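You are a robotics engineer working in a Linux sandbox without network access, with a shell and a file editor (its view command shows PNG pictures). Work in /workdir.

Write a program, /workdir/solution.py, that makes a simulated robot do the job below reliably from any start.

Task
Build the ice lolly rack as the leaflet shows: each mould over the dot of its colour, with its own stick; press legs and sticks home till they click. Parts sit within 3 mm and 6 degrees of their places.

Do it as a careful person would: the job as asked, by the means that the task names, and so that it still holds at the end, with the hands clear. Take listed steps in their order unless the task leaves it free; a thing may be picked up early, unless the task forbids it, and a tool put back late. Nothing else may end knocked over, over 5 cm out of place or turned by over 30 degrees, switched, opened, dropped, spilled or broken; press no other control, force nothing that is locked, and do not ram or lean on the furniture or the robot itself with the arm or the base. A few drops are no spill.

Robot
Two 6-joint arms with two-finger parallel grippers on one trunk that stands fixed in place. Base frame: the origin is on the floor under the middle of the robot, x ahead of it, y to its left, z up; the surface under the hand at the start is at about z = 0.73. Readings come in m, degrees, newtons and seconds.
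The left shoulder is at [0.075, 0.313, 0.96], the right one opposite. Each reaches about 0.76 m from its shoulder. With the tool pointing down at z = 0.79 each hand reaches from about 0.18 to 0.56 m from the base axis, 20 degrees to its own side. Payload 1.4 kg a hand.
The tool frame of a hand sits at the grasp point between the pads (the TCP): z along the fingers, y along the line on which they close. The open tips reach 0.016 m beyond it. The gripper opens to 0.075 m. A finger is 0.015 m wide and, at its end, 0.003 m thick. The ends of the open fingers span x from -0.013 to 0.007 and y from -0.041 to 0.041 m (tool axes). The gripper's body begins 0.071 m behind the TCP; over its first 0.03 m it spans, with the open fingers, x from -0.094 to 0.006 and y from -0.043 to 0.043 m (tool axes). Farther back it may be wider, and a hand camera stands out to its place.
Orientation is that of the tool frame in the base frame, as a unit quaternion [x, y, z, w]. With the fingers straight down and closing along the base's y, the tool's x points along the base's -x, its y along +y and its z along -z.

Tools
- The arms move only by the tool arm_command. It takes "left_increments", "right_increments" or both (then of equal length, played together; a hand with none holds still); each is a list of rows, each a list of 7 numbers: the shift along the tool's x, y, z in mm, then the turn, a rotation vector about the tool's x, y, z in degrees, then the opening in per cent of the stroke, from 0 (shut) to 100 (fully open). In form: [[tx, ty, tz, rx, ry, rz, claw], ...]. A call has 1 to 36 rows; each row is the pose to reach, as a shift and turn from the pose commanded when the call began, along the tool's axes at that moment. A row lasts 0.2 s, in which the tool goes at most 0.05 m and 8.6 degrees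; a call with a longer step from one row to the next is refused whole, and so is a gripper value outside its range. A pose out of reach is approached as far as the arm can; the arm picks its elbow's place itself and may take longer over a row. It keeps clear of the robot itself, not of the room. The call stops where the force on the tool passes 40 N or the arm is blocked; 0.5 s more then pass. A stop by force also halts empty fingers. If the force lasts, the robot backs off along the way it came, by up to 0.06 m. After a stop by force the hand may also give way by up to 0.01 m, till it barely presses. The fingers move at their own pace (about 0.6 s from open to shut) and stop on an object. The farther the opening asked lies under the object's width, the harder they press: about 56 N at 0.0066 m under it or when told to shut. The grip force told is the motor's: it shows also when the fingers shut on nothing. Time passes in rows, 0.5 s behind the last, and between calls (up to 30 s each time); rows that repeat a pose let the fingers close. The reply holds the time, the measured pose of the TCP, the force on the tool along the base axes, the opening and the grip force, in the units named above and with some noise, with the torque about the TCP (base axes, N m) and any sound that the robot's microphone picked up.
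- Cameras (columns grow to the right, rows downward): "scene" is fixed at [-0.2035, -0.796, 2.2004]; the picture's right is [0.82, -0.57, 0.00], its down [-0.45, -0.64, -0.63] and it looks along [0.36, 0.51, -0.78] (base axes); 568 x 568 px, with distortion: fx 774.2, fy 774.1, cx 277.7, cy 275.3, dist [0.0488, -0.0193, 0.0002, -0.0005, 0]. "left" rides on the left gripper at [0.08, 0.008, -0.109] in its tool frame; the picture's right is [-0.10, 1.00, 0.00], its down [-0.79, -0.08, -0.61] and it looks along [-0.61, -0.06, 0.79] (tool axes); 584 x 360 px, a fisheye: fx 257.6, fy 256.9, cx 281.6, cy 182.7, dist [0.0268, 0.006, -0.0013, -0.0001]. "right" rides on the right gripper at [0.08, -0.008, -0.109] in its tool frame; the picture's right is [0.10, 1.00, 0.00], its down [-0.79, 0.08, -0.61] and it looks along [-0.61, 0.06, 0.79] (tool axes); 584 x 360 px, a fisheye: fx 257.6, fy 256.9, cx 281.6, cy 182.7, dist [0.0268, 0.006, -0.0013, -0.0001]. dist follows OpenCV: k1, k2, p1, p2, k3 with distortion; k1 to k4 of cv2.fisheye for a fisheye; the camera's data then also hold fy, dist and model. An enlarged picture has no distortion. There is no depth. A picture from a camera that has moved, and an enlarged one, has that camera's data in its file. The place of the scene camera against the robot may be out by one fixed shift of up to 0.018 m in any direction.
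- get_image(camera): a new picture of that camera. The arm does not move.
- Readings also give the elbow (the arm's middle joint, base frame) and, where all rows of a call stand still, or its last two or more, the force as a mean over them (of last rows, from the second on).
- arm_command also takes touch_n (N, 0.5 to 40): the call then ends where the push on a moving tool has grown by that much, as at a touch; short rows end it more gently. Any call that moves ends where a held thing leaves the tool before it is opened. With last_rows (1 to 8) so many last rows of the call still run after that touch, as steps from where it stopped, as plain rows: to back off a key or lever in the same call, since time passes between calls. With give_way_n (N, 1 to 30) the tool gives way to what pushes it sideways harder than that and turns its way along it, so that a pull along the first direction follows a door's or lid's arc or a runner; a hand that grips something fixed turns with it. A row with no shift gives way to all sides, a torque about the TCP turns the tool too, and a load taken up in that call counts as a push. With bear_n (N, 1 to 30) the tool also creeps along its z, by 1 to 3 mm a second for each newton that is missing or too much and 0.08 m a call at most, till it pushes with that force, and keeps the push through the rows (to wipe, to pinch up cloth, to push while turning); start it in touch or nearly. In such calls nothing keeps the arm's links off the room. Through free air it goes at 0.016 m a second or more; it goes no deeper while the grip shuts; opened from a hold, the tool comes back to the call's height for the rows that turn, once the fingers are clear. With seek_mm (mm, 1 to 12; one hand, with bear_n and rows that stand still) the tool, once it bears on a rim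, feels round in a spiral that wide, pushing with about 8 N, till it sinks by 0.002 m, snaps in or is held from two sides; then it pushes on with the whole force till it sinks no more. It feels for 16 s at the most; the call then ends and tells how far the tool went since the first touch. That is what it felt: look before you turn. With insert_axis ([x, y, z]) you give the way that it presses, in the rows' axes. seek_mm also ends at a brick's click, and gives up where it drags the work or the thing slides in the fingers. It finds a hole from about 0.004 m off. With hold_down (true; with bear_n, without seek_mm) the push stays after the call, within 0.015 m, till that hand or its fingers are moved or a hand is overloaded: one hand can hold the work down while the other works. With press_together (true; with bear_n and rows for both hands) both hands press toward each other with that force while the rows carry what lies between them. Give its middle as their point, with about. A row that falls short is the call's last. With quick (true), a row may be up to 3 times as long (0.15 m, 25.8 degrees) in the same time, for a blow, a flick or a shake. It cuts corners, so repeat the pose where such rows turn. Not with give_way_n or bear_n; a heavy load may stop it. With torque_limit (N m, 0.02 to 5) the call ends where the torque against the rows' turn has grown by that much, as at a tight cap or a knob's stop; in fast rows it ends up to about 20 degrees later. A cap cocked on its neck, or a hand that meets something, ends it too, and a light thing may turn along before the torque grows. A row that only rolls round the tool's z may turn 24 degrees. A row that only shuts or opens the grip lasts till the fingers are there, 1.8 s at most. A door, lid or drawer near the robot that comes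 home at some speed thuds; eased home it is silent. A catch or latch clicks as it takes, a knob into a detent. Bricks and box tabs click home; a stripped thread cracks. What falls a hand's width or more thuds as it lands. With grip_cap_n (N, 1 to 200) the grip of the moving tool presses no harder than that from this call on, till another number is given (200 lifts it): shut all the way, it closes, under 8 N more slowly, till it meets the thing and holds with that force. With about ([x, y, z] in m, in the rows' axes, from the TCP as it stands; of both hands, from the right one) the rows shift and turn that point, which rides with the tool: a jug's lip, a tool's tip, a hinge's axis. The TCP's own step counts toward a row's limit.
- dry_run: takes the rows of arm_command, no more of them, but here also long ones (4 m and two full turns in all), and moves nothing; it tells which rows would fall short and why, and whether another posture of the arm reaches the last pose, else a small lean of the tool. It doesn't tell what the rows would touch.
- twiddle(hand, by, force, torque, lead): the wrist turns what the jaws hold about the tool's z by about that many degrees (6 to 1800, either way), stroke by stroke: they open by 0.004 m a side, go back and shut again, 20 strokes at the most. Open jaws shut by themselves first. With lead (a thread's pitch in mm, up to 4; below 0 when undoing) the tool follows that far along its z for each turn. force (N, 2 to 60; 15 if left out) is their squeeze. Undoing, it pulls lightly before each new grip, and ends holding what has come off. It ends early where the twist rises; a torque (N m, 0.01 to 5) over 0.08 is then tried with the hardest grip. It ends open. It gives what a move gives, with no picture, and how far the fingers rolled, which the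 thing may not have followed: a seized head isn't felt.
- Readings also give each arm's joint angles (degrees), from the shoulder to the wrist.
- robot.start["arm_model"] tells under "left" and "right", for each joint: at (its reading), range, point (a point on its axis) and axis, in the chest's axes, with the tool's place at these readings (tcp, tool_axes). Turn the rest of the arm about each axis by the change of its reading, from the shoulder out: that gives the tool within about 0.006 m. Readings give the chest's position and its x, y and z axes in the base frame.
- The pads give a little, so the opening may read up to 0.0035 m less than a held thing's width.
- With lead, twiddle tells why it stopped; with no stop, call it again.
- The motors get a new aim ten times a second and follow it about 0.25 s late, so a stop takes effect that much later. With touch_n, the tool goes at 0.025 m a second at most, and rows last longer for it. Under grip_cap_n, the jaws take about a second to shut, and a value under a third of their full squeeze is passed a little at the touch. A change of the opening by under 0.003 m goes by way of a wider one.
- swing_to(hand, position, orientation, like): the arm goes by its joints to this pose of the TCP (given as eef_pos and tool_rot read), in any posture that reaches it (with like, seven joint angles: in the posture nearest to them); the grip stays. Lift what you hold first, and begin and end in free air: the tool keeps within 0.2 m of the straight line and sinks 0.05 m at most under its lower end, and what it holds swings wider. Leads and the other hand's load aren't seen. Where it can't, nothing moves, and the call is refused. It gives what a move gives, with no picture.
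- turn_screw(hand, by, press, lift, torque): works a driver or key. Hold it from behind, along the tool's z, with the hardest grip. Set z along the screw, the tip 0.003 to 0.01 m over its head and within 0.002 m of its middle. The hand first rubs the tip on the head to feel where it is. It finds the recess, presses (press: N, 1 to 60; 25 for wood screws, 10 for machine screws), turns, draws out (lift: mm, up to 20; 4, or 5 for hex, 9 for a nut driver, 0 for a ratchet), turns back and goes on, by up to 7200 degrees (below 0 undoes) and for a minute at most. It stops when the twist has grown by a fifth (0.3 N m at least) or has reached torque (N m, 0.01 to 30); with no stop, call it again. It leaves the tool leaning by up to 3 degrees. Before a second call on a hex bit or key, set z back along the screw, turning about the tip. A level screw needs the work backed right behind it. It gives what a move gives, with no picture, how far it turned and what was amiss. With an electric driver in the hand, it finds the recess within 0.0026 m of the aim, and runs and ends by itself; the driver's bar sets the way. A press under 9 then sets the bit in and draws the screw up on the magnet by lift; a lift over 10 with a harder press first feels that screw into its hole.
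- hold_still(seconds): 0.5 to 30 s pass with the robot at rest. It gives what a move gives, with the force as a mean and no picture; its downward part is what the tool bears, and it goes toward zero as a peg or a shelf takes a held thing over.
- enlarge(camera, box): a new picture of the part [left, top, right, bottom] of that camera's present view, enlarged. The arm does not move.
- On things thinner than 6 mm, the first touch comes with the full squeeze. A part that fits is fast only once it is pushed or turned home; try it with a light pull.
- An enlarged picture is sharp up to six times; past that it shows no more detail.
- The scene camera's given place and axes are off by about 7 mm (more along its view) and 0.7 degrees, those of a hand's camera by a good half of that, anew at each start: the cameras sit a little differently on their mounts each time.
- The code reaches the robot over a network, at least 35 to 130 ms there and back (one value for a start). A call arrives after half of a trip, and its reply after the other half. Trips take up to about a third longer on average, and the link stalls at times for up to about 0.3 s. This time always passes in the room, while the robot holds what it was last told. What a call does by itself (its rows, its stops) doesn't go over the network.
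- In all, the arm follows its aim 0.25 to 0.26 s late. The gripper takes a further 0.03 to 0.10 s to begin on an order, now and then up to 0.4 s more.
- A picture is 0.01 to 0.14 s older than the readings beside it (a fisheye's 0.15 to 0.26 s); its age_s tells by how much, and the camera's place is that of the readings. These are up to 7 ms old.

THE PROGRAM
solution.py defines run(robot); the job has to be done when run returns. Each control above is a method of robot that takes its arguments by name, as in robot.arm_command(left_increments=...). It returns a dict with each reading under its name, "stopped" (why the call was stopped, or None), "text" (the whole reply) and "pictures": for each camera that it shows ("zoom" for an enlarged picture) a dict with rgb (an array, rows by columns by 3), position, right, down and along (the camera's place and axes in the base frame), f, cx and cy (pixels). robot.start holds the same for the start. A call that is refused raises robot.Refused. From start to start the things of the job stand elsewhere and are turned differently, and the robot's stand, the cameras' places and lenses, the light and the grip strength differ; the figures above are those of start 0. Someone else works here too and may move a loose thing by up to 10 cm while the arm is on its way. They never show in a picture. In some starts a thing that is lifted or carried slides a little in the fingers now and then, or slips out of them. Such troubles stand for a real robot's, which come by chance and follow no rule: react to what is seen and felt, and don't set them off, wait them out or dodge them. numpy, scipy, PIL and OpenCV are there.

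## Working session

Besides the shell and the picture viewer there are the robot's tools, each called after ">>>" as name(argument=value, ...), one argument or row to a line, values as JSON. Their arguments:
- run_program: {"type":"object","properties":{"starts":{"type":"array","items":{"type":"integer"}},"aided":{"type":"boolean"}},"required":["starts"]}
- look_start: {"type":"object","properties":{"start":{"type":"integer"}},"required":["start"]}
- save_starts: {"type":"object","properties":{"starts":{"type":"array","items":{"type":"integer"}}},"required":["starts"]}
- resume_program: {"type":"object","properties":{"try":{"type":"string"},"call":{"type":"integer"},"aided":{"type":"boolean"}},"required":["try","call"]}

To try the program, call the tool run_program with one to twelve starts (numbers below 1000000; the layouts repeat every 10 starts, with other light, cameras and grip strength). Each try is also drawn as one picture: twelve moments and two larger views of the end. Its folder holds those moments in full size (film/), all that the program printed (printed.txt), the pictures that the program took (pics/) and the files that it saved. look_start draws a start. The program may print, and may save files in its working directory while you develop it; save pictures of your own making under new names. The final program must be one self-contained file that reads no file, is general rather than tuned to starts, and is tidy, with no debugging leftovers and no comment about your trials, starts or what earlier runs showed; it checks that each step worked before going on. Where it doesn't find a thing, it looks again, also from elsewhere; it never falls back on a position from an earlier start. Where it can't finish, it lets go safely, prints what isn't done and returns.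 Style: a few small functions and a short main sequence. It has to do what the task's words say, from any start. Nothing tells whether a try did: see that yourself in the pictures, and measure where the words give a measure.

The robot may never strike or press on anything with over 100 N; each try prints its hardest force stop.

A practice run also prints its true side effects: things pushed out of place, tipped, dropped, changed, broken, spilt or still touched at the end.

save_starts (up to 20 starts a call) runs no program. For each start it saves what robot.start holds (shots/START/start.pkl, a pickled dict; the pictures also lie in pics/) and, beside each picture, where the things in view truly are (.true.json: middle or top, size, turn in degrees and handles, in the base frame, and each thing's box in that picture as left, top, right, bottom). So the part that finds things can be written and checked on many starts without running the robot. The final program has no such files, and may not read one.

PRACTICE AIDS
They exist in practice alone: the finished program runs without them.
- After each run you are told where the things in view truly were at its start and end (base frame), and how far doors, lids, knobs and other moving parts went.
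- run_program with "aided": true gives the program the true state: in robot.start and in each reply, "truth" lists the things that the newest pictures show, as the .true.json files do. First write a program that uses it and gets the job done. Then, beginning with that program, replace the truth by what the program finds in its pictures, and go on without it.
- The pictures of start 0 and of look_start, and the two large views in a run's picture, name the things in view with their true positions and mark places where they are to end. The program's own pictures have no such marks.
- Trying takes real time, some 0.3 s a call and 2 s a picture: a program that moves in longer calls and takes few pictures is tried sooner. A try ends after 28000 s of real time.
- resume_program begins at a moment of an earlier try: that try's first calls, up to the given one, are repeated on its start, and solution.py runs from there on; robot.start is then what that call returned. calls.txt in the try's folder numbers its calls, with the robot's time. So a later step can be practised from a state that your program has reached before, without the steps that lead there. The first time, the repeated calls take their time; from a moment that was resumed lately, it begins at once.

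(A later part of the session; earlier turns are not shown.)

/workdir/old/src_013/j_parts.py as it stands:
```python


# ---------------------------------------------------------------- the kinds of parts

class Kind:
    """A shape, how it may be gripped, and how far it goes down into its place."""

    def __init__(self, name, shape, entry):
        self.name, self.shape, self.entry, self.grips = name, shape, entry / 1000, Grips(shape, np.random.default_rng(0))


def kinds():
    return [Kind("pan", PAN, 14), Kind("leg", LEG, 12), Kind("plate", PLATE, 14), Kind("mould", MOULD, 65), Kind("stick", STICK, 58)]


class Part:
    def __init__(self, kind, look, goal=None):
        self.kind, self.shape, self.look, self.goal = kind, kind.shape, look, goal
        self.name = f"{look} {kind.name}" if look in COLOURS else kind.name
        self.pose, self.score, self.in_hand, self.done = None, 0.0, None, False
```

```bash
cd /workdir && cat src/g_room.py src/h_find.py
```

```text
# ---------------------------------------------------------------- the workplace

class Room:
    """The robot, its arms and the parts, all in the frame that the rack's base has at the start."""

    def __init__(self, robot):
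        self.robot, self.reply, self.random = robot, robot.start, np.random.default_rng(0)
        self.robot_pose, self.fixed, self.parts, self.sounds = pose(), [], [], ""
        self.arms = [Arm(self, hand) for hand in SIDE]

    def call(self, name, **arguments):
        try:
            reply = getattr(self.robot, name)(**arguments)
        except self.robot.Refused as refusal:
            raise Trouble(f"{name} was refused: {refusal}") from refusal
        self.reply = {**self.reply, **reply}
        self.sounds += " ".join(line for line in reply["text"].splitlines() if line.startswith("heard"))
        return self.reply

    def things(self, *but):
        """Everything that stands in the room or is held, as (pose, shape)."""
        for arm in self.arms:
            if arm.load:
                arm.load.pose = arm.tool @ arm.in_hand
        return self.fixed + [(part.pose, part.shape) for part in self.parts if part.pose is not None and part not in but]

    def move_rack(self, change):
        """Shift the base and all that sits on it, keeping it level."""
        base = change @ self.parts[0].pose
        for part in self.parts:
            if part.done:
                part.pose = pose(base[:3, 3], (0, 0, turn_of(base)[2])) @ part.seat


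def base_in(view, low, high, degrees):
    """The pose of the base in a picture, how much of its outline shows there, and how sure the pose is."""
    starts = guesses(BASE, "white", [view], spin(2, np.arange(-degrees, degrees + 1, 3)), low, high, 8)
    starts = [T @ pose((0, y, 0)) for y in (0, 0.03, -0.03) for T in starts]
    return best_fit(BASE, "white", starts, [view], [25, 25, 25, 6, 6, 6], reaches=(0.008, 0.016))


def find_base(room):
    """Put the room's frame on the base, looking from several places if need be."""
    room.fixed = [(pose(), Shape([box((0, 1000), (-1000, 1000), (600, 860))]))]
    for x, y in ((0.33, 0.0), (0.3, 0.15), (0.25, -0.1)):
        for arm in room.arms:
            arm.other.park()
            arm.travel(arm.solve(pose((x, y * SIDE[arm.hand], 1.02)) @ spin(1, -8) @ POINTING_DOWN)[0])
            T, score, _ = base_in(arm.look(), (0.25, -0.3, 0.75), (0.65, 0.3, 0.75), 45)
            if score > 0.8:
                room.robot_pose = inv(pose((*T[:2, 3], 0.759), (0, 0, turn_of(T)[2])))
                room.fixed = GROUND + WOODWORK + PALE_THINGS + UNSEEN_PARTS
                return
    raise Trouble("the rack's base is not to be seen")


def sight_base(arm, doubt):
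    """Look at the base from where the hand is, and add that to the arm's calibration."""
    view = arm.look(BASE.corners + doubt * np.sign(BASE.corners))
    T, score, information = best_fit(BASE, "white", [pose()], [view], [25, 25, 25, 6, 6, 6], reaches=(0.008, 0.016))
    if score < 0.9:
        T, score, information = base_in(view, (-0.06, -0.06, -0.009), (0.06, 0.06, -0.009), 12)
    if score > 0.8:
        spread = inv(information + 1e-4 * np.eye(6)) + np.diag([0.3, 0.3, 0.3, 0.06, 0.06, 0.06]) ** 2
        arm.sightings.append((arm.read, inv(T) @ view.T, np.linalg.cholesky(inv(spread)).T))
        arm.calibrate()
        arm.white = np.median(sample(view.smooth, view.pixels(carry(T, ring((75, 255), 8, 0)[0]))[None])[0], 0)
    return view, score


def calibrate_arm(arm, count=11):
    """Look at the base from postures that differ as much as can be."""
    arm.other.park()
    tried = []
    while len(arm.sightings) < count:
        known = len(arm.sightings) > 2
        q, _ = arm.lookouts(np.zeros(3), (0.24, 0.36), 0.06 if known else 0.09, 0.6 if known else 0.9)
        if not len(q) or len(tried) > 2 * count:
            raise Trouble(f"the {arm.hand} camera does not get enough good pictures of the base")
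        tried.append(q[cdist(q, tried).min(1).argmax() if known else length(q - arm.q).argmin() if not tried
                       else np.abs(cdist(q, tried).min(1) - 50).argmin()])
        with contextlib.suppress(NoWay):
            arm.travel(tried[-1], 0.06)
            sight_base(arm, 0.015 if known else 0.04)


def survey(arm):
    """Pictures from above of the arm's half of the table."""
    arm.other.park()
    arm.set_opening(0.004)
    views = []
    for k, y in enumerate((0.03, 0.22, 0.4) if arm.hand == "left" else (-0.05, -0.23, -0.41, -0.59)):
        for x in (-0.11, 0.05, 0.2)[::(-1) ** k]:
            middle = np.array([x, y, BOARD_Z / 1000])
            q, eyes = arm.lookouts(middle, (0.28, 0.34), 0.04)
            if len(q):
                with contextlib.suppress(NoWay):
                    arm.travel(q[np.argmin(length(q - arm.q) / 600 + length(unit(eyes - middle) - Z))], 0.04)
                    views.append(arm.look())
    return views


def dot_colours(views):
    """The colours of the dots on the base, from its +y end on."""
    dots = np.array([[[(DOT_X + dx, y + dy, 0) for dx in (-2, 0, 2) for dy in (-2, 0, 2)] for y in HOLE_Y]]) / 1000
    votes = np.array([evidence(colour, showing(views, np.zeros(3), 0.45), dots)[0].mean(1) for colour in COLOURS])
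    return [list(COLOURS)[k] for k in linear_sum_assignment(-votes.T)[1]]


# ---------------------------------------------------------------- finding the parts

def attitudes(tilts, rolls, step):
    return np.array([spin(2, yaw) @ spin(0, tilt) @ spin(2, roll) for tilt in tilts
                     for roll in (rolls if tilt % 180 else [0]) for yaw in range(0, 360 if tilt % 180 else 180, step)])


LYING_FLAT = attitudes([0], [0], 3)
ANY_WAY_UP = attitudes((0, 18, 65, 85, 104, 122, 180), (0, 45, 90, 135), 15)
TABLE_LOW, TABLE_HIGH = np.array([-0.21, -0.74, -0.022]), np.array([0.32, 0.475, 0.04])


def showing(views, point, within=0.6):
    """The pictures that have a point in them, nearest first."""
    views = [view for view in views if (np.abs(view.pixels(point) / view.size - 0.5) < 0.55).all()
             and length(point - view.T[:3, 3]) < within]
    return sorted(views, key=lambda view: length(point - view.T[:3, 3]))


def recognise(room, part, views, low=TABLE_LOW, high=TABLE_HIGH):
    """The pose at which the pictures show a part inside a box, and the share of its outline that they show."""
    shape, things, best = part.shape, room.things(part), (None, 0.0)
    alike = [(other.pose, other.shape) for other in room.parts if other is not part and other.pose is not None
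             and (other.look == part.look or part.look not in COLOURS)] + ([] if part.look in COLOURS else PALE_THINGS)
    blotted = [view.without(alike).without(things[len(GROUND):], part.look) for view in views]
    for spot in [None] if shape.rim else hot_spots(part.look, blotted, low, high, 6):
        if shape.rim:
            starts = guesses(shape, part.look, blotted, LYING_FLAT, (*low[:2], -0.017), (*high[:2], -0.003), 6, things, 0.007)
        else:
            starts = guesses(shape, part.look, showing(blotted, spot), ANY_WAY_UP, spot - 0.03, spot + 0.03, 9, things)
        for T in starts:
            near = showing(views, carry(T, shape.middle))[:7]
            T, score, _ = fit(shape, part.look, T, near, [10, 10, 10, 12, 12, 12], 0.008, things)
            score *= ramp(abs(clearance(carry_balls(T[None], shape.balls), things)[0]), 0.02, 0.006)
            if score > best[1]:
                best = T, score
        if best[1] > 0.62:
            break
    return best


def refit(room, part, views, spread):
    """The best pose near the one that the part is thought to have, and the share of its outline that shows there."""
    starts = [part.pose] + [part.pose @ pose((0, 0, 0.07), (180, 0, 0))] * (part.shape is LEG)
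    return best_fit(part.shape, part.look, starts, views, [spread] * 6, room.things(part), (0.006,), 1)[:2]


def find_parts(room, views, high=TABLE_HIGH):
    """Find in pictures of the whole table each loose part that is not where it was."""
    loose = sorted((part for part in room.parts if not part.done), key=lambda part: (part.look not in COLOURS, -part.shape.radius))
    for part in loose:
        if part.pose is not None and refit(room, part, showing(views, carry(part.pose, part.shape.middle))[:7], 4)[1] < 0.45:
            part.pose, part.score = None, 0.0
    for least in (0.45, 0.25):
        for part in loose:
            if part.score < 0.65:
                T, part.score = recognise(room, part, views, high=high)
                part.pose = T if part.score > least else None


def close_views(arm, points, count, but=None, margin=0.02, steepness=0.5):
    """Enlarged pictures of some points, from directions that differ."""
    middle, things, other = (points.min(0) + points.max(0)) / 2, arm.room.things(but), arm.other.balls()
    size = length(points - middle).max()
    q, eyes = (column[:150] for column in arm.lookouts(middle, (0.14 + 0.7 * size, 0.23 + 0.7 * size), margin, steepness))
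    sights = unit(eyes - middle)
    marks = points[thinned(points, size / 3)] + 0.003 * Z
    cost = 3 * np.array([(hidden(things, eye, marks, 0) | shaded(other, eye, marks)).mean() for eye in eyes]) - 0.3 * sights[:, 2]
    views = []
    for _ in range(3 * count):
        if len(views) < count and len(q):
            k = np.argmin(cost + length(q - arm.q) / 300)
            cost += 3 * (0.8 - length(sights - sights[k])).clip(0)
            with contextlib.suppress(NoWay):
                arm.travel(q[k])
                views.append(arm.look(points + 0.015 * unit(points - middle)))
    return views


def inspect(room, part):
    """Look at a part from close by, and round there if it isn't where it was. Tells if it was found."""
    shape, middle = part.shape, carry(part.pose, part.shape.middle)
    arm = room.arms[int(carry(inv(room.robot_pose), middle)[1] < 0)]
    arm.other.park()
    if arm.opening > 0.03:
        arm.set_opening(0.02)
    views = close_views(arm, shape.points(part.pose), 2, part)
    T, score = refit(room, part, views, 7)
    note("inspect", score, view=views[0] if views else None, draw=[(part.pose if T is None else T, shape)])
    for reach, enough in ((0.02, 0.8), (0.13, 0.6)):
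        if score < enough and views:
            if reach > 0.1:
                views += close_views(arm, middle + 0.11 * np.c_[OCTAGON, np.zeros(8)], 3, part)
            low, high = np.maximum(middle - reach, TABLE_LOW), middle + (reach, reach, 0.03)
            T, score = max((T, score), recognise(room, part, views, low, high), key=lambda found: found[1])
            note("inspect wider", reach, score, view=views[-1], draw=[(part.pose if T is None else T, shape)])
    part.pose, part.score = (T, score) if score > 0.55 else (None, 0.0)
    return part.pose is not None


def locate(room, part):
    """Make sure where a loose part is, looking over the whole table if need be."""
    if part.pose is None or not inspect(room, part):
        find_parts(room, survey(room.arms[0]) + survey(room.arms[1]), TABLE_HIGH + 0.07 * Z)
        if part.pose is None or not inspect(room, part):
            raise Trouble(f"the {part.name} is not to be seen")


def find_rack(arm):
    """Look for the rack round the place where it was."""
    room, base = arm.room, arm.room.parts[0]
    views = close_views(arm, BASE.points(base.pose, 0.08), 3, base, steepness=0.7)
    middle, best = carry(base.pose, BASE.middle), (None, 0.0)
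    for T in guesses(BASE, "white", views, spin(2, turn_of(base.pose)[2] + np.arange(-45, 46, 3)), middle - (0.11, 0.11, 0), middle + (0.11, 0.11, 0), 12):
        on_it = [(T @ part.seat, part.shape) for part in room.parts[1:] if part.done]
        best = max(best, fit(BASE, "white", T, views, [20, 20, 1, 0.2, 0.2, 6], 0.012, on_it)[:2], key=lambda found: found[1])
    note("find rack", best[1], view=views[0], draw=[(best[0], BASE)])
    if best[1] > 0.5:
        room.move_rack(best[0] @ inv(base.pose))
```

```bash
cd /workdir && cat src/i_plan.py src/j_parts.py
```

```text
# ---------------------------------------------------------------- grips

HALF_TURNS = spin(2, [0, 180])
PAD_POINT = np.array([0.001, 0, 0.010])


def pad_points():
    """Points (x, z) on a finger's inner face, counted from the pad's point, in mm."""
    x, z = lattice((-59, -39), (7, 15), 2).reshape(-1, 2).T
    return np.c_[x, z][x >= np.interp(z, (-38, -22, 16), (-56, -37, -3))] - 1000 * PAD_POINT[::2]


def hand_balls(T, opening):
    """The balls of a gripper alone."""
    return np.concatenate([carry_balls(T, finger_pair(opening)), carry_balls(T, PALM)], -2)


def backed(T, by):
    """The tool pose T drawn back along the fingers."""
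    return T @ pose((0, 0, -by))


class Grips:
    """The ways to grip a shape.

    A grip is seven numbers: the axis of closing (0 for y, 1 for x), which way round the hand is, the place of
    the pads on that face (two, in mm), the angle from which the fingers come, and two angles of skew.
    """

    def __init__(self, shape, random):
        self.shape, self.pad = shape, pad_points()
        self.low = np.floor(1000 * shape.corners.min(0)).astype(int) - 3
        high = np.ceil(1000 * shape.corners.max(0)).astype(int) + 3
        solid = np.array([shape.distance(slab / 1000) < 1e-5 for slab in lattice(self.low, high, 1)])
        self.faces = [solid.sum(1), solid.sum(0)]
        spots = [(axis, *(cell + self.low[[axis, 2]])) for axis, face in enumerate(self.faces)
                 for cell in np.argwhere((face > 0) & (face < 64))]
        axis, u, z = np.array(spots)[random.integers(len(spots), size=12000)].T
        numbers = np.c_[axis, random.integers(2, size=len(u)), u, z, random.uniform(0, 360, len(u)), 0 * u, 0 * u]
        T, width, cost = self.make(numbers)
        keep = np.flatnonzero(cost < 1.5)[:4000]
        for by in (0, 0.02, 0.05):
            keep = keep[clearance(hand_balls(backed(T[keep], by), width[keep] + 0.012), [(pose(), shape)]) > 0.002]
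        self.numbers = numbers[keep]
        best = keep[np.argsort(cost[keep])]
        best = best[thinned(np.c_[numbers[best, :2] * 99, numbers[best, 2:4] / (shape.radius * 400), numbers[best, 4] / 15], 1)]
        self.T, self.width, self.cost, self.shared = T[best], width[best], cost[best], {}

    def make(self, numbers):
        """The tool poses in the shape's frame, the widths gripped and the costs."""
        axis, flip, u, z, angle, roll, yaw = numbers.T
        square = shifted(spin(1, angle) @ spin(2, 180 * flip), np.c_[u, 0 * u, z] / 1000)
        covered = np.rint(self.pad @ np.swapaxes(square[:, :3:2, :3:2], 1, 2) + np.c_[u, z][:, None]).astype(int)
        most, least = np.zeros((2,) + covered.shape[:2])
        for k, face in enumerate(self.faces):
            cells = tuple(np.moveaxis((covered[axis == k] - self.low[[k, 2]]).clip(0, np.array(face.shape) - 1), -1, 0))
            most[axis == k], least[axis == k] = ndimage.maximum_filter(face, 3)[cells], face[cells]
        width = most.max(1)
        touch = (least >= width[:, None] - 2) & (least > 0) & (self.pad[:, 1] > -22)
        count = touch.sum(1) + 1e-6
        spread = np.sqrt((touch @ (self.pad ** 2).sum(1) / count - ((touch @ self.pad / count[:, None]) ** 2).sum(1)).clip(0.01))
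        lever = length((touch[..., None] * covered).sum(1) / count[:, None] / 1000 - (0, self.shape.middle[2]))
        skew = np.hypot(roll, yaw)
        cost = 2.5 / count + (0.5 + 2 * lever * self.shape.radius / 0.003) / spread + (skew / 25) ** 2 + (skew > 28) * 9 + (width > 63) * 9
        T = spin(2, 90 * axis) @ square @ spin(0, roll) @ spin(2, yaw) @ pose(-PAD_POINT)
        return T, (width - 0.5) / 1000, cost

    def beside(self, grip, width):
        """The cost of each grip for a second hand, while one hand has the part by this grip."""
        key = grip.round(4).tobytes()
        if key not in self.shared:
            first = np.vstack([hand_balls(grip, width), hand_balls(grip, width + 0.011), hand_balls(backed(grip, 0.025), width + 0.011)])
            free, space = np.arange(len(self.T)), np.full(len(self.T), 0.012)
            for by, wider in ((0, 0.011), (0, 0), (0.025, 0.011)):
                second = hand_balls(backed(self.T[free], by), self.width[free] + wider)
                space[free] = np.minimum(space[free], clearance(second, [], first, 0.012))
                free = free[space[free] > 0.003]
            self.shared[key] = np.where(space > 0.003, 1.5 + self.cost + 0.005 / space.clip(0.003), 99)
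        return self.shared[key]


def opening_for(width, numbers):
    return np.minimum(width + 0.011 + 0.0005 * np.hypot(numbers[..., 5], numbers[..., 6]), STROKE)


def tightness(spare, space):
    """The cost of a posture near the joints' ends or near an obstacle; over 10 where it can't be taken."""
    lack = (1.5 - spare).clip(0) / 3 + (0.001 - space).clip(0) * 1000
    return np.where(lack > 0, 10 + lack, (3 / spare.clip(1) + 0.003 / space.clip(0.001) - 0.3).clip(0))


def pose_costs(arm, T, opening, things):
    """The cost of each of several tool poses."""
    q, spare = arm.solve(T)
    space, able = np.full(len(T), -0.03), np.flatnonzero(spare > -20)
    if len(able):
        balls = arm.balls(q[able], np.broadcast_to(opening, len(T))[able])
        space[able] = clearance(balls, things + arm.stand, most=0.015)
    return tightness(spare, space)


def place_costs(arm, part, grips, width):
    """For each of the part's two ways round and each grip, the cost of putting it in its place."""
    costs, things = [], arm.room.things(part)
    for turn in HALF_TURNS:
        T = part.goal @ turn @ grips
        cost = 0.8 * (1 + T[:, 2, 2]) + ramp(arm.solve(T)[0][:, 2], 60, 30) + pose_costs(arm, T, width + 0.008, things)
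        for other, opening in ((shifted(T, (part.kind.entry + 0.02) * Z), width), (backed(T, 0.04), width + 0.008)):
            able = cost < 10
            more = pose_costs(arm, other[able], np.broadcast_to(opening, len(T))[able], things)
            cost[able] += np.where(more < 10, 0.3 * more, more)
        costs.append(cost)
    return np.array(costs)


def pick_grips(arm, part, things):
    """Grips with which the arm can take hold of the part, and their costs, cheapest first."""
    grips, random = part.kind.grips, arm.room.random
    tried = np.tile(grips.numbers, (3, 1))
    tried[len(grips.numbers):, 5:] = random.normal(0, 12, (2 * len(grips.numbers), 2))
    numbers, costs = np.zeros((0, 7)), np.zeros(0)
    for scale in (1.5, 1.5, 1, 1, 0.6, 0.6, 0.3):
        T, width, cost = grips.make(tried)
        T, spare = part.pose @ T, arm.solve(part.pose @ T)[1]
        keep = np.flatnonzero((cost < 3) & (spare > -20) & (T[:, 2, 2] < 0.3))[:2500]
        if not len(keep):
            break
        opening = opening_for(width[keep], tried[keep])
        cost = cost[keep] + pose_costs(arm, T[keep], opening, things + [(part.pose, part.shape)])
        numbers, costs = np.vstack([numbers, tried[keep]]), np.r_[costs, cost]
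        order = np.argsort(costs)
        order = order[np.sort(thinned(numbers[order, :5] / (0.1, 0.1, 400 * part.shape.radius, 400 * part.shape.radius, 20), 1))][:80]
        numbers, costs = numbers[order], costs[order]
        tried = numbers[np.minimum(*random.integers(len(numbers), size=(2, 500)))]
        tried = tried + scale * random.normal(size=tried.shape) * (0, 0, 2, 2, 5, 5, 5)
    return numbers, costs


def onward_costs(arm, part):
    """The cost of bringing the part to its place once the arm has it, for each grip, with one handover at the most."""
    grips = part.kind.grips
    own, others = (place_costs(hand, part, grips.T, grips.width).min(0) for hand in (arm, arm.other))
    best = np.argsort(others + grips.cost)[:120:3]
    passed = [grips.beside(grips.T[k], grips.width[k]) - grips.cost + grips.cost[k] + others[k] for k in best]
    return np.minimum(own, np.min(passed, 0))


def meeting(giver, grip, width):
    """A pose in the air at which the giver's load can be taken with a grip, or None."""
    room, taker, part = giver.room, giver.other, giver.load
    places = carry(room.robot_pose, room.random.uniform((0.2, -0.22, 0.86), (0.46, 0.22, 1.08), (3, len(ANY_TURNS), 3)))
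    poses = shifted(ANY_TURNS, places).reshape(-1, 4, 4)
    ends = [(giver, inv(giver.in_hand), 0), (taker, grip, 0), (taker, grip, 0.06), (giver, inv(giver.in_hand), 0.05)]
    for arm, T, by in ends:
        poses = poses[arm.solve(backed(poses @ T, by))[1] > 5]
    postures = [arm.solve(backed(poses @ T, by)) for arm, T, by in ends]
    cost = sum(3 / spare + ramp(q[:, 2], 60, 30) for q, spare in postures) + 4 * poses[:, 2, 3]
    cost += length(postures[0][0] - giver.q) / 300 + ramp(np.abs(carry(inv(part.goal), poses[:, :3, 3])[:, 0]), 0.1, 0.06)
    things = room.things(part)
    for k in np.argsort(cost)[:150]:
        given, taken, coming, going = (arm.balls(q[k], wide) for (arm, _, _), (q, _), wide in zip(
            ends, postures, np.array([giver.width, width, width, giver.width]) + 0.011))
        bodies = np.vstack([given, taken, coming, going, carry_balls(poses[k], part.shape.balls)])
        apart = min(clearance(a[None, 2 * len(FINGER):], [], b[2 * len(FINGER):])[0] for a, b in ((given, taken), (given, coming), (going, taken)))
        if apart > 0.015 and clearance(bodies[None], things + giver.stand)[0] > 0.025:
            return poses[k]


# ---------------------------------------------------------------- the kinds of parts

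class Kind:
    """A shape, the ways to grip it, and how it goes into its place.

    entry is how far it goes down in all, and snug how much of that is a close fit. nose is the place (y, z) in the
    shape that meets its seat first. tilt is how it is held meanwhile, in degrees about x and y.
    """

    def __init__(self, name, shape, look, entry=0, snug=0, nose=(0, 0), tilt=(0, 0), clicks=False):
        self.name, self.shape, self.look, self.tilt, self.clicks = name, shape, look, np.array(tilt), clicks
        self.entry, self.snug, self.nose = entry / 1000, snug / 1000, np.array([0, *nose]) / 1000

    def grips(self):
        return Grips(self.shape, np.random.default_rng(0))


class Part:
    """A part, its seat in the base's frame, and the part that it goes onto."""

    def __init__(self, kind, onto=None, y=0, z=0, colour=None):
        self.kind, self.shape, self.look = kind, kind.shape, colour or kind.look
        self.name = f"{colour} {kind.name}" if colour else kind.name
        self.onto, self.seat = onto, pose((0, y / 1000, z / 1000))
        self.pose, self.score, self.done, self.failures = None, 0.0, False, 0

    @property
    def goal(self):
        return self.onto.goal @ inv(self.onto.seat) @ self.seat if self.onto else self.pose


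def leaflet_steps(colours):
    """The parts for each step of the leaflet, given the colours of the dots."""
    base = Part(Kind("base", BASE, "white"))
    base.pose, base.score, base.done = pose(), 1.0, True
    pan = Part(Kind("pan", PAN, "grey", 12.5, 12.5, (0, 0), (1.5, 5)), base, 0, -12.5)
    leg = Kind("leg", LEG, "grey", 12, 12, (0, -12), (8, 5), clicks=True)
    plate = Part(Kind("plate", PLATE, "white", 14, 14, (SLOT_Y, -6), (-7, -5)), base, 0, 76)
    mould = Kind("mould", MOULD, None, 65)
    stick = Kind("stick", STICK, None, 58, 5.8, (0, -5.8), (3, 4), clicks=True)
    moulds = [Part(mould, plate, y, 76, colour) for y, colour in zip(HOLE_Y, colours)]
    sticks = [Part(stick, onto, y, 91, onto.look) for y, onto in zip(HOLE_Y, moulds)]
    return [[base], [pan], [Part(leg, base, y, 0) for y in (SLOT_Y, -SLOT_Y)], [plate], moulds, sticks]
```

```bash
cd /workdir && cat src/k_moves.py src/l_place.py
```

```text
# ---------------------------------------------------------------- taking hold and letting go

def way_out(arm, T, opening, things, load=None):
    """Two poses by which the tool gets from T into free air, with a load of balls in its frame; or None."""
    back = -T[:3, 2]
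    homeward = unit((carry(arm.footing(arm.errors), SHOULDER[arm.hand]) - T[:3, 3]) * (1, 1, 0))
    first = back if load is None else Z
    sides = unit(BEVELS[BEVELS[:, 2] >= 0] + 0.15 * Z)
    plain = [(0.035 * first, 0.03 * then) for then in (first, Z, unit(Z + homeward))]
    winding = [(far * way, 0.06 * then) for way in (first, back, unit(back + Z), *sides) for far in (0.012, 0.03, 0.06)
               for then in (Z, unit(Z + homeward), back)]
    for legs in (np.array(plain), np.array(winding)):
        share = np.array([0, 0.08, 0.2, 0.35, 0.5, 0.65, 0.8, 1])[:, None]
        shifts = np.concatenate([share * legs[:, :1], legs[:, :1] + share[2:] * legs[:, 1:]], 1)
        poses = shifted(T, shifts)
        q, spare = arm.solve(poses)
        bodies = [arm.balls(q, opening)] + ([] if load is None else [carry_balls(poses, load)])
        good, roomy = (spare > 1).all(1), 0
        for balls in bodies:
            space = clearance(balls, things + arm.stand, arm.other.balls(), 0.015)
            good &= (space >= np.minimum(space[:, :1], 0.003) - 0.0006).all(1) & (space[:, -1] > 0.006)
            roomy += np.sqrt(space.clip(0)).mean(1)
        if good.any():
            k = np.argmax(np.where(good, roomy + 0.02 * unit(legs[:, 0]) @ first, -1))
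            return poses[k, [len(share) - 1, -1]]


def withdraw(arm):
    """Draw the hand, with what it holds, into free air."""
    load = arm.load and carry_balls(arm.in_hand, arm.load.shape.balls)
    way = way_out(arm, arm.tool, max(arm.opening, arm.width), arm.room.things(arm.load), load)
    arm.trace([shifted(arm.tool, 0.04 * Z) if arm.load else backed(arm.tool, 0.04)] if way is None else way, 0.009)


def let_go(arm, wider=0.009):
    """Open the fingers a little and draw the hand away."""
    arm.set_opening(arm.width + wider)
    arm.load.pose = arm.load.goal if arm.load.done else arm.tool @ arm.in_hand
    arm.load = None
    withdraw(arm)


def watch(arm, *more):
    """Measure with the other hand's camera how the load lies in the hand. Returns the pictures, which show more points too."""
    part, T = arm.load, arm.tool @ arm.in_hand
    views = close_views(arm.other, np.vstack([part.shape.points(T), *more]), 2, part, 0.04, 0.15)
    if len(views) < 2:
        views.append(arm.look(part.shape.points(T, 0.015)))
    slips = [arm.tool @ pose(PAD_POINT) @ nudge((x, 0, z, 0, turn, 0)) @ pose(-PAD_POINT) @ arm.in_hand
             for turn in (0, 10, -10, 25, -25, 45, -45, 70, -70) for x, z in ((0, 0), (0, 8), (8, 0), (-8, 0))]
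    found, score, _ = best_fit(part.shape, part.look, slips, views, [5] * 6, arm.room.things(part), (0.006,), 0.72)
    for view in views: note("watch", score, step_of(inv(arm.tool) @ found @ inv(arm.in_hand)) if score else "", arm.width, view=view, draw=[(T if found is None else found, part.shape)])
    if score < 0.45:
        if arm.width < 0.001:
            arm.lose()
        raise Trouble(f"the {part.name} is not seen well in the hand")
    arm.in_hand = inv(arm.tool) @ found
    return views


def grasp(arm, part, grip, width, way_in, square):
    """Go to a part, see just where it is, and shut the fingers on it. square is the grip without its skew."""
    planned = part.pose
    arm.travel(arm.solve(way_in[1])[0])
    view = arm.look(part.shape.points(planned, 0.014))
    T, score, _ = best_fit(part.shape, part.look, [planned], [view], [1.5] * 6, arm.room.things(part), (0.005, 0.008), 0.7)
    note("pre-grasp", score, step_of(inv(planned) @ T) if score else "", view=view, draw=[(planned if T is None else T, part.shape)])
    if score < 0.4:
        raise Trouble(f"the {part.name} is no longer where it was")
    arm.trace([T @ inv(planned) @ way_in[0], T @ grip], 0.007)
    arm.settle(T @ grip, 0.0015)
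    miss, opening = step_of(inv(arm.tool) @ T @ grip), arm.opening
    if length(miss[:3]) < 6:
        arm.set_opening(0)
    note("gripped", miss, arm.width, width)
    if length(miss[:3]) >= 6 or abs(arm.width - width) > 0.005:
        arm.set_opening(opening)
        arm.trace(T @ inv(planned) @ way_in, 0.007)
        raise Trouble(f"the fingers have missed the {part.name}")
    arm.load, arm.in_hand = part, nudge(miss * (1, 0, 1, 0, 1, 0)) @ inv(square)
    return T @ inv(planned)


def pick_up(arm, part, numbers):
    """Pick a part up with a grip. Returns False, with nothing touched, if there is no way to it."""
    arm.other.park()
    things = arm.room.things(part)
    (grip, square), (width, _), _ = part.kind.grips.make(numbers * np.array([[1] * 7, [1] * 5 + [0] * 2]))
    opening, T = opening_for(width, numbers), part.pose @ grip
    way_in = way_out(arm, T, opening, things + [(part.pose, part.shape)])
    lift = way_out(arm, T, width, things if part.failures < 2 else arm.room.fixed, carry_balls(inv(grip), part.shape.balls))
    if way_in is None or lift is None:
        return False
    arm.set_opening(opening)
    try:
        arm.route(arm.solve(way_in[1])[0], 0.02)
    except NoWay:
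        return False
    arm.trace(grasp(arm, part, grip, width, way_in, square) @ lift, 0.009)
    return True


def fetch(room, part):
    """Pick the part up in the way that suits the rest of its journey best. A hard one is left for later at first."""
    options, grips = [], part.kind.grips
    for arm in room.arms:
        numbers, costs = pick_grips(arm, part, room.things(part))
        able = np.flatnonzero(costs < (10 if part.failures else 2.5))[:40]
        if len(able):
            T, width, _ = grips.make(numbers[able] * (1, 1, 1, 1, 1, 0, 0))
            onward = place_costs(arm, part, T, width).min(0)
            if (costs[able] + onward).min() > costs[0] + 2.5:
                after = onward_costs(arm.other, part)
                onward = np.minimum(onward, [(grips.beside(*grip) + after).min() for grip in zip(T, width)])
            options += zip(costs[able] + onward, [arm] * len(able), numbers[able])
    for cost, arm, numbers in sorted(options, key=lambda option: option[0])[:20]:
        note("try", arm.hand, cost, numbers)
        if cost < 20 and pick_up(arm, part, numbers):
            return arm
    raise NoWay(f"neither hand can get at the {part.name}")


def hand_over(giver, grip, width, T):
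    """Pass the load at the pose T to the other hand, which takes it with a grip; not so if it has slid in the fingers."""
    taker, part, before = giver.other, giver.load, giver.in_hand
    if clearance(giver.balls(giver.solve(T @ inv(before))[0])[None], [], taker.balls(), 0.1)[0] < 0.1:
        taker.park()
    giver.travel(giver.solve(T @ inv(before))[0])
    taker.set_opening(width + 0.012)
    watch(giver)
    far, angle = gap(before, giver.in_hand)
    if far > 0.004 or angle > 6:
        return giver
    part.pose = giver.tool @ giver.in_hand
    grasp(taker, part, grip, width, np.array([backed(part.pose @ grip, by) for by in (0.03, 0.06)]), grip)
    let_go(giver, 0.012)
    return taker


def ready_hand(arm):
    """Pass the load from hand to hand till it is held so that it can go into its place."""
    part, grips = arm.load, arm.load.kind.grips
    for _ in range(7):
        grip, width = inv(arm.in_hand), arm.width + 0.001
        own = place_costs(arm, part, grip[None], np.array([width])).min()
        passed = grips.beside(grip, width) + onward_costs(arm.other, part) if own > 3 else np.zeros(0)
        better = [k for k in np.argsort(passed)[:30] if passed[k] < (own - 0.5 if own < 10 else 20)]
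        meetings = ((k, meeting(arm, grips.T[k], grips.width[k])) for k in better)
        k, T = next(((k, T) for k, T in meetings if T is not None), (None, None))
        note("own", arm.hand, own, "pass", None if k is None else (passed[k], grips.width[k], step_of(grips.T[k]), step_of(T)))
        if T is None and own < 10:
            return arm
        if T is None:
            break
        arm = hand_over(arm, grips.T[k], grips.width[k], T)
        dump(arm.room, "passed " + part.name)
    raise NoWay(f"the {part.name} can't be brought into a fitting grip")


def put_down(arm):
    """Lay the load on a free spot of the board."""
    room, shape = arm.room, arm.load.shape
    arm.other.park()
    poses = ANY_WAY_UP[room.random.integers(len(ANY_WAY_UP), size=9000)] @ pose(-shape.middle)
    height = -shape.points(poses)[..., 2].min(1)
    poses = shifted(poses, np.c_[room.random.uniform((-0.16, -0.4), (0.05, 0.4), (len(poses), 2)), height + BOARD_Z / 1000 + 0.001])
    keep = np.flatnonzero(arm.solve(shifted(poses, 0.05 * Z) @ inv(arm.in_hand))[1] > 3)
    keep = keep[np.argsort(height[keep])[:1500]]
    space = clearance(carry_balls(poses[keep], shape.balls), room.things(arm.load)[len(GROUND):], most=0.04)
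    cost = pose_costs(arm, poses[keep] @ inv(arm.in_hand), arm.width + 0.009, room.things(arm.load))
    T = poses[keep[np.argmin(cost + 100 * height[keep] + 0.05 / space.clip(0.001))]] @ inv(arm.in_hand)
    arm.travel(arm.solve(shifted(T, 0.05 * Z))[0])
    arm.trace([T], 0.007)
    let_go(arm)


# ---------------------------------------------------------------- putting a part in its place

CORNERS = np.array([(1, 1), (-1, -1), (1, -1), (-1, 1)])
ASIDE, SUNK = 0.0035, 0.005
SIDE_FORCES = np.array([(0, 0), (0.7, 0.7), (1.4, 1.4), (2, 2), (2, -1.5), (2.5, 2.5)])


def held_at(arm, nose, shift, turn=(0, 0, 0)):
    """The tool's pose with the load's nose shifted from its place, and the load turned about the nose."""
    return arm.load.goal @ pose(nose + shift, turn) @ pose(-nose) @ inv(arm.in_hand)


def offset(arm, nose, T=None):
    """How far the load's nose is from its place, now or with the tool at T."""
    return carry(inv(arm.load.goal) @ (arm.tool if T is None else T) @ arm.in_hand, nose) - nose


def push(arm, nose, T, force, rows):
    arm.push(T, carry(arm.in_hand, nose), arm.load.goal[:3, :3] @ force, rows)


def feel_in(arm, nose, low, inside, toward):
    """Lower the tool to the pose low, then draw the nose sideways till it sinks to the pose inside. Tells if it did."""
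    arm.trace([low], 0.0025)
    show("low", arm, nose)
    for force in SIDE_FORCES * toward:
        push(arm, nose, inside, (*force, -2.5), 4)
        show("feel %s" % force, arm, nose)
        off = offset(arm, nose) - offset(arm, nose, inside)
        if off[2] < 0.0018 or (off[:2] * toward).max() > 0.005:
            break
    return off[2] < 0.0018


def leading(kind, corner):
    """The nose and the turn with which a part goes toward a corner of its seat."""
    return kind.nose * (1, -corner[1], 1), np.r_[kind.tilt * corner[::-1] * (-1, 1), 0]


def easy_corners(arm):
    """The corners of the seat, those first toward which the arm tilts the load most easily."""
    kind, poses = arm.load.kind, []
    for corner in CORNERS:
        nose, turn = leading(kind, corner)
        poses += [held_at(arm, nose, (*(-ASIDE * corner), height), turn) for height in (kind.snug, kind.entry + 0.008)]
    return CORNERS[np.argsort(pose_costs(arm, np.array(poses), arm.width, arm.room.things(arm.load)).reshape(4, 2).sum(1))]


def ease_in(arm, corner):
    """Dip a corner of the tilted load into its seat, and draw it to the seat's sides. Tells if it sank in."""
    kind = arm.load.kind
    nose, turn = leading(kind, corner)
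    above, over, low = (held_at(arm, nose, (*(-ASIDE * corner), height), turn)
                        for height in (kind.entry + 0.01, kind.snug + 0.007, kind.snug - 0.003))
    arm.trace([above, over], 0.006)
    show("over", arm, nose)
    if not feel_in(arm, nose, low, held_at(arm, nose, (0, 0, kind.snug - SUNK), turn), corner):
        return False
    if not nose[1]:
        return True
    # The plate now hangs on one leg, and its other end is let down in the same way.
    first, span = np.r_[offset(arm, nose)[:2], 0.004], 2 * abs(nose[1])
    over, low, inside = (held_at(arm, nose, first, np.r_[np.degrees((height - first[2]) / span), 0, np.degrees(aside / span) * corner[0]] * corner[1] + turn * Y)
                         for height, aside in ((kind.snug + 0.007, ASIDE), (kind.snug - 0.003, ASIDE), (kind.snug - SUNK, 0)))
    arm.trace([over], 0.004)
    show("over 2", arm, nose * (1, -1, 1))
    return feel_in(arm, nose * (1, -1, 1), low, inside, corner * (1, -1))


def press_home(arm):
    """Set the load upright and press it down, harder and harder if it is to click. Tells if it is home."""
    room, kind = arm.room, arm.load.kind
    nose = kind.nose * Z
    push(arm, nose, held_at(arm, nose, offset(arm, nose)), -1.5 * Z, 7)
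    show("upright", arm, nose)
    for force in (4, 8, 12, 17, 23, 30) if kind.clicks else (3, 5):
        if "snap" not in room.sounds and (force < 10 or offset(arm, nose)[2] < 0.005):
            push(arm, nose, held_at(arm, nose, offset(arm, nose)), -force * Z, 4)
            show("press %g" % force, arm, nose)
    return "snap" in room.sounds if kind.clicks else offset(arm, nose)[2] < 0.003


def line_up(arm):
    """Hold the load over its place, and measure both with the other hand's camera."""
    room, part, onto = arm.room, arm.load, arm.load.onto
    q = arm.solve(held_at(arm, np.zeros(3), (part.kind.entry + 0.022) * Z))[0]
    if clearance(arm.balls(q)[None], [], arm.other.balls(), 0.04)[0] < 0.035:
        arm.other.park()
    arm.travel(q)
    seat = part.shape.points(part.goal, 0.015)
    views = watch(arm, seat[seat[:, 2] > onto.shape.points(onto.pose)[:, 2].max() - 0.02])
    starts = [onto.pose @ pose((x, y, 0)) for x, y in [(0, 0), *(0.009 * OCTAGON)]]
    T, score, _ = best_fit(onto.shape, onto.look, starts, views, [4, 4, 1, 0.05, 0.05, 0.5 if onto.shape.rim else 0.05],
                           room.things(onto), (0.006,), 0.6)
    for view in views: note("onto", score, step_of(inv(onto.pose) @ T) if score else "", view=view, draw=[(onto.pose if T is None else T, onto.shape)])
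    if score < 0.4:
        find_rack(arm.other)
        raise Trouble(f"the {onto.name} is no longer where it was")
    room.move_rack(T @ inv(onto.pose))


def put_in(arm):
    """Bring the load into its place and let go of it there."""
    room, part, kind = arm.room, arm.load, arm.load.kind
    costs = place_costs(arm, part, inv(arm.in_hand)[None], np.array([arm.width]))[:, 0]
    arm.in_hand = arm.in_hand @ HALF_TURNS[costs.argmin()]
    for attempt in range(4):
        line_up(arm)
        if place_costs(arm, part, inv(arm.in_hand)[None], np.array([arm.width]))[0, 0] > 13:
            raise Trouble(f"the {part.name} has slid in the fingers")
        dump(room, "above " + part.name)
        room.sounds = ""
        if not kind.snug:
            arm.trace([held_at(arm, kind.nose, height * Z) for height in (kind.entry + 0.01, 0.001)], 0.007)
        part.done = (not kind.snug or ease_in(arm, easy_corners(arm)[attempt])) and press_home(arm) or "snap" in room.sounds
        push(arm, kind.nose, arm.tool, np.zeros(3), 5)
        show("relaxed", arm, kind.nose * Z)
        if part.done:
            return let_go(arm)
        arm.trace([shifted(arm.tool, (kind.entry + 0.02 - offset(arm, kind.nose * Z)[2]) * Z)], 0.006)
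    raise Trouble(f"the {part.name} does not go into its place")


def sits(room, part, views):
    """Whether the pictures show the part in its place."""
    T, score, _ = fit(part.shape, part.look, part.goal, views, [1] * 6, 0.004, room.things(part))
    note("sits", part.name, score, step_of(inv(part.goal) @ T), view=views[0], draw=[(T, part.shape)])
    return score > 0.35 and gap(T, part.goal)[0] < 0.005
```

```bash
cd /workdir && cat src/m_main.py exp/devlog.py dev.py; cat t20.py | head -60
```

```text
# ---------------------------------------------------------------- the job

def take_stock(room):
    """Calibrate the arms, read the dots and find the parts. Returns the steps of the leaflet."""
    find_base(room)
    views = []
    for arm in room.arms:
        calibrate_arm(arm)
        views += survey(arm)
    steps = leaflet_steps(dot_colours(views))
    room.fixed, room.parts = GROUND + WOODWORK + PALE_THINGS, sum(steps, [])
    find_parts(room, views)
    note([(part.name, round(float(part.score), 2)) for part in room.parts])
    dump(room, "surveyed")
    return steps


def bring(room, part):
    """Take a part from wherever it is to its place, and see that it sits there."""
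    arm = next((arm for arm in room.arms if arm.load is part), None)
    if arm is None:
        locate(room, part)
        arm = fetch(room, part)
        dump(room, "held " + part.name)
    arm = ready_hand(arm)
    put_in(arm)
    points = part.shape.points(part.goal)
    if not sits(room, part, [arm.other.look(part.shape.points(part.goal, 0.015))]):
        arm.other.park()
        find_rack(arm)
        part.done = sits(room, part, close_views(arm, points, 2, part))
    if not part.done:
        raise Trouble(f"the {part.name} does not sit in its place")
    dump(room, "done " + part.name)


def get_clear(room, keep):
    """After a step that failed, bring the hands into free air, and lay down what they hold unless it is to be kept."""
    for arm in sorted(room.arms, key=lambda arm: arm.load is not None):
        with contextlib.suppress(Trouble):
            if arm.load and (arm.load.done or arm.other.load):
                let_go(arm)
            elif arm.room_for(arm.q[None], 0.02)[0] < 0.012:
                withdraw(arm)
            if arm.load and not keep:
                put_down(arm)


def do_step(room, parts):
    """Fit the parts of one step. One that makes trouble is tried again, after the others unless it is in a hand."""
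    waiting = [part for part in parts if part.onto and part.onto.done and not part.done]
    while waiting:
        part = waiting.pop(0)
        note("=====", part.name, part.failures)
        try:
            bring(room, part)
        except Trouble as trouble:
            print(f"{trouble}.")
            note("TROUBLE", trouble)
            part.failures += 1
            get_clear(room, keep=part.failures % 3 > 0)
            if part.failures < 9 and not part.done:
                waiting.insert(0 if any(arm.load for arm in room.arms) else len(waiting), part)


def build(room, steps):
    for step in steps:
        do_step(room, step)
        if not any(part.done for part in step) or (len(step) < 3 and not all(part.done for part in step)):
            return


def run(robot):
    room = Room(robot)
    try:
        build(room, take_stock(room))
    except Trouble as trouble:
        print(f"{trouble}.")
    get_clear(room, keep=False)
    for arm in room.arms:
        with contextlib.suppress(Trouble):
            arm.park()
    missing = [part.name for part in room.parts if not part.done] if room.parts else ["all parts"]
    print("Not in place: " + ", ".join(missing) + "." if missing else "The rack is built.")


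import pickle, time, traceback, os, json
np.set_printoptions(precision=2,suppress=True,linewidth=170)
_N=[0]; _ROOM=[None]; LOG=open('log.txt','w')
def note(*a,view=None,draw=()):
    f=lambda x: '%.4g'%x if isinstance(x,float) else str(x)
    tag=''
    if view is not None:
        from PIL import Image
        im=view.rgb.copy()
        for T,s in draw:
            for p in outline(view,s,T)[1]: cv2.circle(im,tuple(np.rint(p*16).astype(int)),14,(255,0,255),-1,cv2.LINE_AA,4)
        _N[0]+=1; tag='[%03d]'%_N[0]; Image.fromarray(im).save('n%03d.jpg'%_N[0],quality=88)
    r=_ROOM[0]; print('#%d t%.0f r%.0f c%.0f'%(r.robot.n,r.reply['t'],time.time()-r.robot.t0,time.process_time()) if r else '',*map(f,a),tag,file=LOG,flush=True)
class Logged:
    def __init__(self, robot):
        self._r=robot; self.start=robot.start; self.Refused=robot.Refused; self.n=0; self.t0=time.time(); self.f=open('replies.txt','w'); self.truth={}
    def __getattr__(self,name):
        def f(**k):
            r=getattr(self._r,name)(**k); self.n+=1
            short={a:(b if not a.endswith('increments') else (len(b),b[-1])) for a,b in k.items()}
            print('##',self.n,name,short,'\n',r['text'] if name not in('get_image','enlarge') else '',file=self.f,flush=True)
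            return r
        return f
def show(tag,arm,nose):
    r=arm.room.reply
    note('  ',tag,offset(arm,nose)*1e3,turn_of(inv(arm.load.goal)@arm.tool@arm.in_hand),r[arm.hand+'_force'],arm.room.sounds)
def dump(room,name):
    d=dict(robot_pose=room.robot_pose,reply={k:v for k,v in room.reply.items() if k!='pictures'},n=room.robot.n,
      arms=[dict({k:v for k,v in a.__dict__.items() if k not in('room','load')},load=room.parts.index(a.load) if a.load else None) for a in room.arms],
      parts=[{k:v for k,v in p.__dict__.items() if k not in('kind','shape','onto')} for p in room.parts])
    for a in d['arms']:
        v=copy.copy(a['fisheye']); v.smooth=v.depth=v.rgb=None; v.maps={}; a['fisheye']=v.__dict__
    pickle.dump(d,open('state_%04d_%s.pkl'%(room.robot.n,name.replace(' ','_')),'wb'))
def restore(robot,path):
    d=pickle.load(open(path,'rb'))
    room=Room.__new__(Room); room.robot=robot; room.reply={**d['reply']}; room.random=np.random.default_rng(0); room.sounds=''; room.robot_pose=d['robot_pose']; robot.n=d['n']
    room.fixed=GROUND+WOODWORK+PALE_THINGS; room.arms=[]; room.steps=leaflet_steps(list(COLOURS)); room.parts=sum(room.steps,[])
    if len(d['parts'])==16:
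        for p,s in zip(room.parts[1:],d['parts']): p.pose,p.score=s['pose'],s['score']
    else:
        for p,s in zip(room.parts,d['parts']): p.__dict__.update(s)
    for s in d['arms']:
        a=Arm.__new__(Arm); a.__dict__.update(s); a.room=room; v=View.__new__(View); v.__dict__.update(s['fisheye']); a.fisheye=v; a.load=None if s['load'] is None else room.parts[s['load']]; room.arms.append(a); a.__dict__.setdefault('aim',tool_of(a.hand,room.reply)); a.__dict__.setdefault('in_hand',None)
    _ROOM[0]=room
    return room
_run=run; _init=Room.__init__
def _init2(self,robot): _init(self,robot); _ROOM[0]=self
Room.__init__=_init2
def run(robot):
    try: _run(Logged(robot))
    except Exception: traceback.print_exc(file=LOG); LOG.flush(); print('CRASH')
from lib import *
import json, pickle, glob, os, sys
from PIL import Image
np.set_printoptions(precision=2,suppress=True,linewidth=170)
def loadpic(p):
    d=json.load(open(p[:-4]+'.json')); d['rgb']=np.array(Image.open(p).convert('RGB')); return d
def save(p,a): Image.fromarray(np.ascontiguousarray(a).astype(np.uint8)).save(p)
def rect(v,O,u,w,ur,wr,s=4,grid=10):
    """plane O + a*u + b*w ; a to the right, b up; ranges in mm"""
    a=np.arange(ur[0]*s,ur[1]*s)/s; b=np.arange(wr[1]*s,wr[0]*s,-1)/s
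    P=np.array(O)+a[None,:,None]*np.array(u)/1e3+b[:,None,None]*np.array(w)/1e3
    px=v.pixels(P).astype(np.float32); im=cv2.remap(v.rgb,px[...,0],px[...,1],cv2.INTER_CUBIC)
    if grid:
        o=im.copy()
        for g in range(-1000,1000,grid):
            x=int((g-ur[0])*s); y=int((wr[1]-g)*s)
            cv2.line(o,(x,0),(x,9999),(0,0,255),1); cv2.line(o,(0,y),(9999,y),(0,0,255),1)
        im=cv2.addWeighted(im,.78,o,.22,0)
        for g in range(-1000,1000,grid*2):
            x=int((g-ur[0])*s); y=int((wr[1]-g)*s)
            cv2.putText(im,str(g),(x+1,10),0,.35,(255,0,0)); cv2.putText(im,str(g),(1,y-1),0,.35,(255,0,0))
    return im
def tile(ims,cols):
    h=max(i.shape[0] for i in ims); w=max(i.shape[1] for i in ims); rows=-(-len(ims)//cols)
    o=np.zeros((h*rows,w*cols,3),np.uint8)
    for k,i in enumerate(ims): o[k//cols*h:k//cols*h+i.shape[0],k%cols*w:k%cols*w+i.shape[1]]=i
    return o
def draw(v,items,scale=1,col=(255,0,255)):
    im=cv2.resize(v.rgb,None,fx=scale,fy=scale,interpolation=cv2.INTER_CUBIC)
    for T,shape in items:
        _,px,n,_=outline(v,shape,T)
        for p in (px+.5)*scale-.5: cv2.circle(im,tuple(np.rint(p*16).astype(int)),12,col,-1,cv2.LINE_AA,4)
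    return im
class FakeRobot:
    Refused=RuntimeError
    def __init__(self,start): self.start=start
def mkview(d):
    v=View.__new__(View); v.__dict__.update(d); v.maps={}
    if v.smooth is None: v.smooth=cv2.GaussianBlur(v.rgb.astype(np.float32),(0,0),.8); v.depth=v.depth.astype(np.float32)
    return v
def load(i,run='011'):
    d=pickle.load(open(f'/workdir/runs/{run}_start{10+i}/data.pkl','rb')); room=Room(FakeRobot(d['start'])); room.robot_pose=d['robot_pose']
    for a,s in zip(room.arms,d['arms']): a.__dict__.update(s)
    room.fixed=GROUND+WOODWORK+PALE_THINGS
    room.views=[mkview(v) for h,v in d['views']]; room.fingers=[(h,mkview(v),T,w) for h,v,T,w in d['fingers']]
    tr={}
    for f in glob.glob(f'/workdir/shots/{i}/pics/*.true.json'):
        for t in json.load(open(f))['things']: tr[(t['name'],tuple(t['centre']))]=t
    c=[t for t in tr.values() if t['name']=='rack plate'][0]['centre']; room.origin=np.array([c[0]+.125,c[1],.759])
    room.truth=[dict(t,at=np.array(t['centre'])-room.origin) for t in tr.values()]
    return room
def plot(series,title='',size=(400,300)):
    im=np.full((size[1],size[0],3),255,np.uint8); P=np.vstack([np.c_[x,y] for x,y in series]); lo,hi=P.min(0),P.max(0); rng=np.random.default_rng(0)
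    f=lambda p:np.rint([20,size[1]-20]+(p-lo)/(hi-lo+1e-9)*[size[0]-40,40-size[1]]).astype(int)
    z=f(np.zeros(2)); cv2.line(im,(int(z[0]),0),(int(z[0]),999),(200,200,200)); cv2.line(im,(0,int(z[1])),(999,int(z[1])),(200,200,200))
    for x,y in series:
        c=tuple(int(a) for a in rng.integers(0,220,3)); p=f(np.c_[x,y]); cv2.polylines(im,[p],False,c,1,cv2.LINE_AA)
        for q in p: cv2.circle(im,tuple(map(int,q)),2,c,-1)
    cv2.putText(im,f'{title} x {lo[0]:.2f}..{hi[0]:.2f} y {lo[1]:.2f}..{hi[1]:.2f}',(5,12),0,.42,(0,0,0)); return im
from t19 import *
print({n:len(k.grips.numbers) for n,k in K.items()})
for i in map(int,sys.argv[1:]):
    room=setup(i); t0=time.time(); out=[]; start=[p.pose for p in room.parts]
    for p in room.parts:
        def best(th):
            R=[pick_grips(a,p,th) for a in room.arms]; return min([(c[0],n[0]) for n,c in R if len(c)],key=lambda a:a[0])
        c,n=best(room.things(p)); s=f'{p.look[:2]}{p.kind.name[:2]} {c:.1f}'
        if c>2.5:
            c0,n0=best(room.fixed+[(T,o.shape) for T,o in zip(start,room.parts) if o is not p]); c1,_=best(room.fixed); s+=f' !!(start {c0:.1f} alone {c1:.1f} at {(carry(p.pose,p.shape.middle)*1e3).round().astype(int)})'
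        out.append(s); p.pose=p.goal
    print(i,'%.0fs'%(time.time()-t0),' | '.join(out),flush=True)
```

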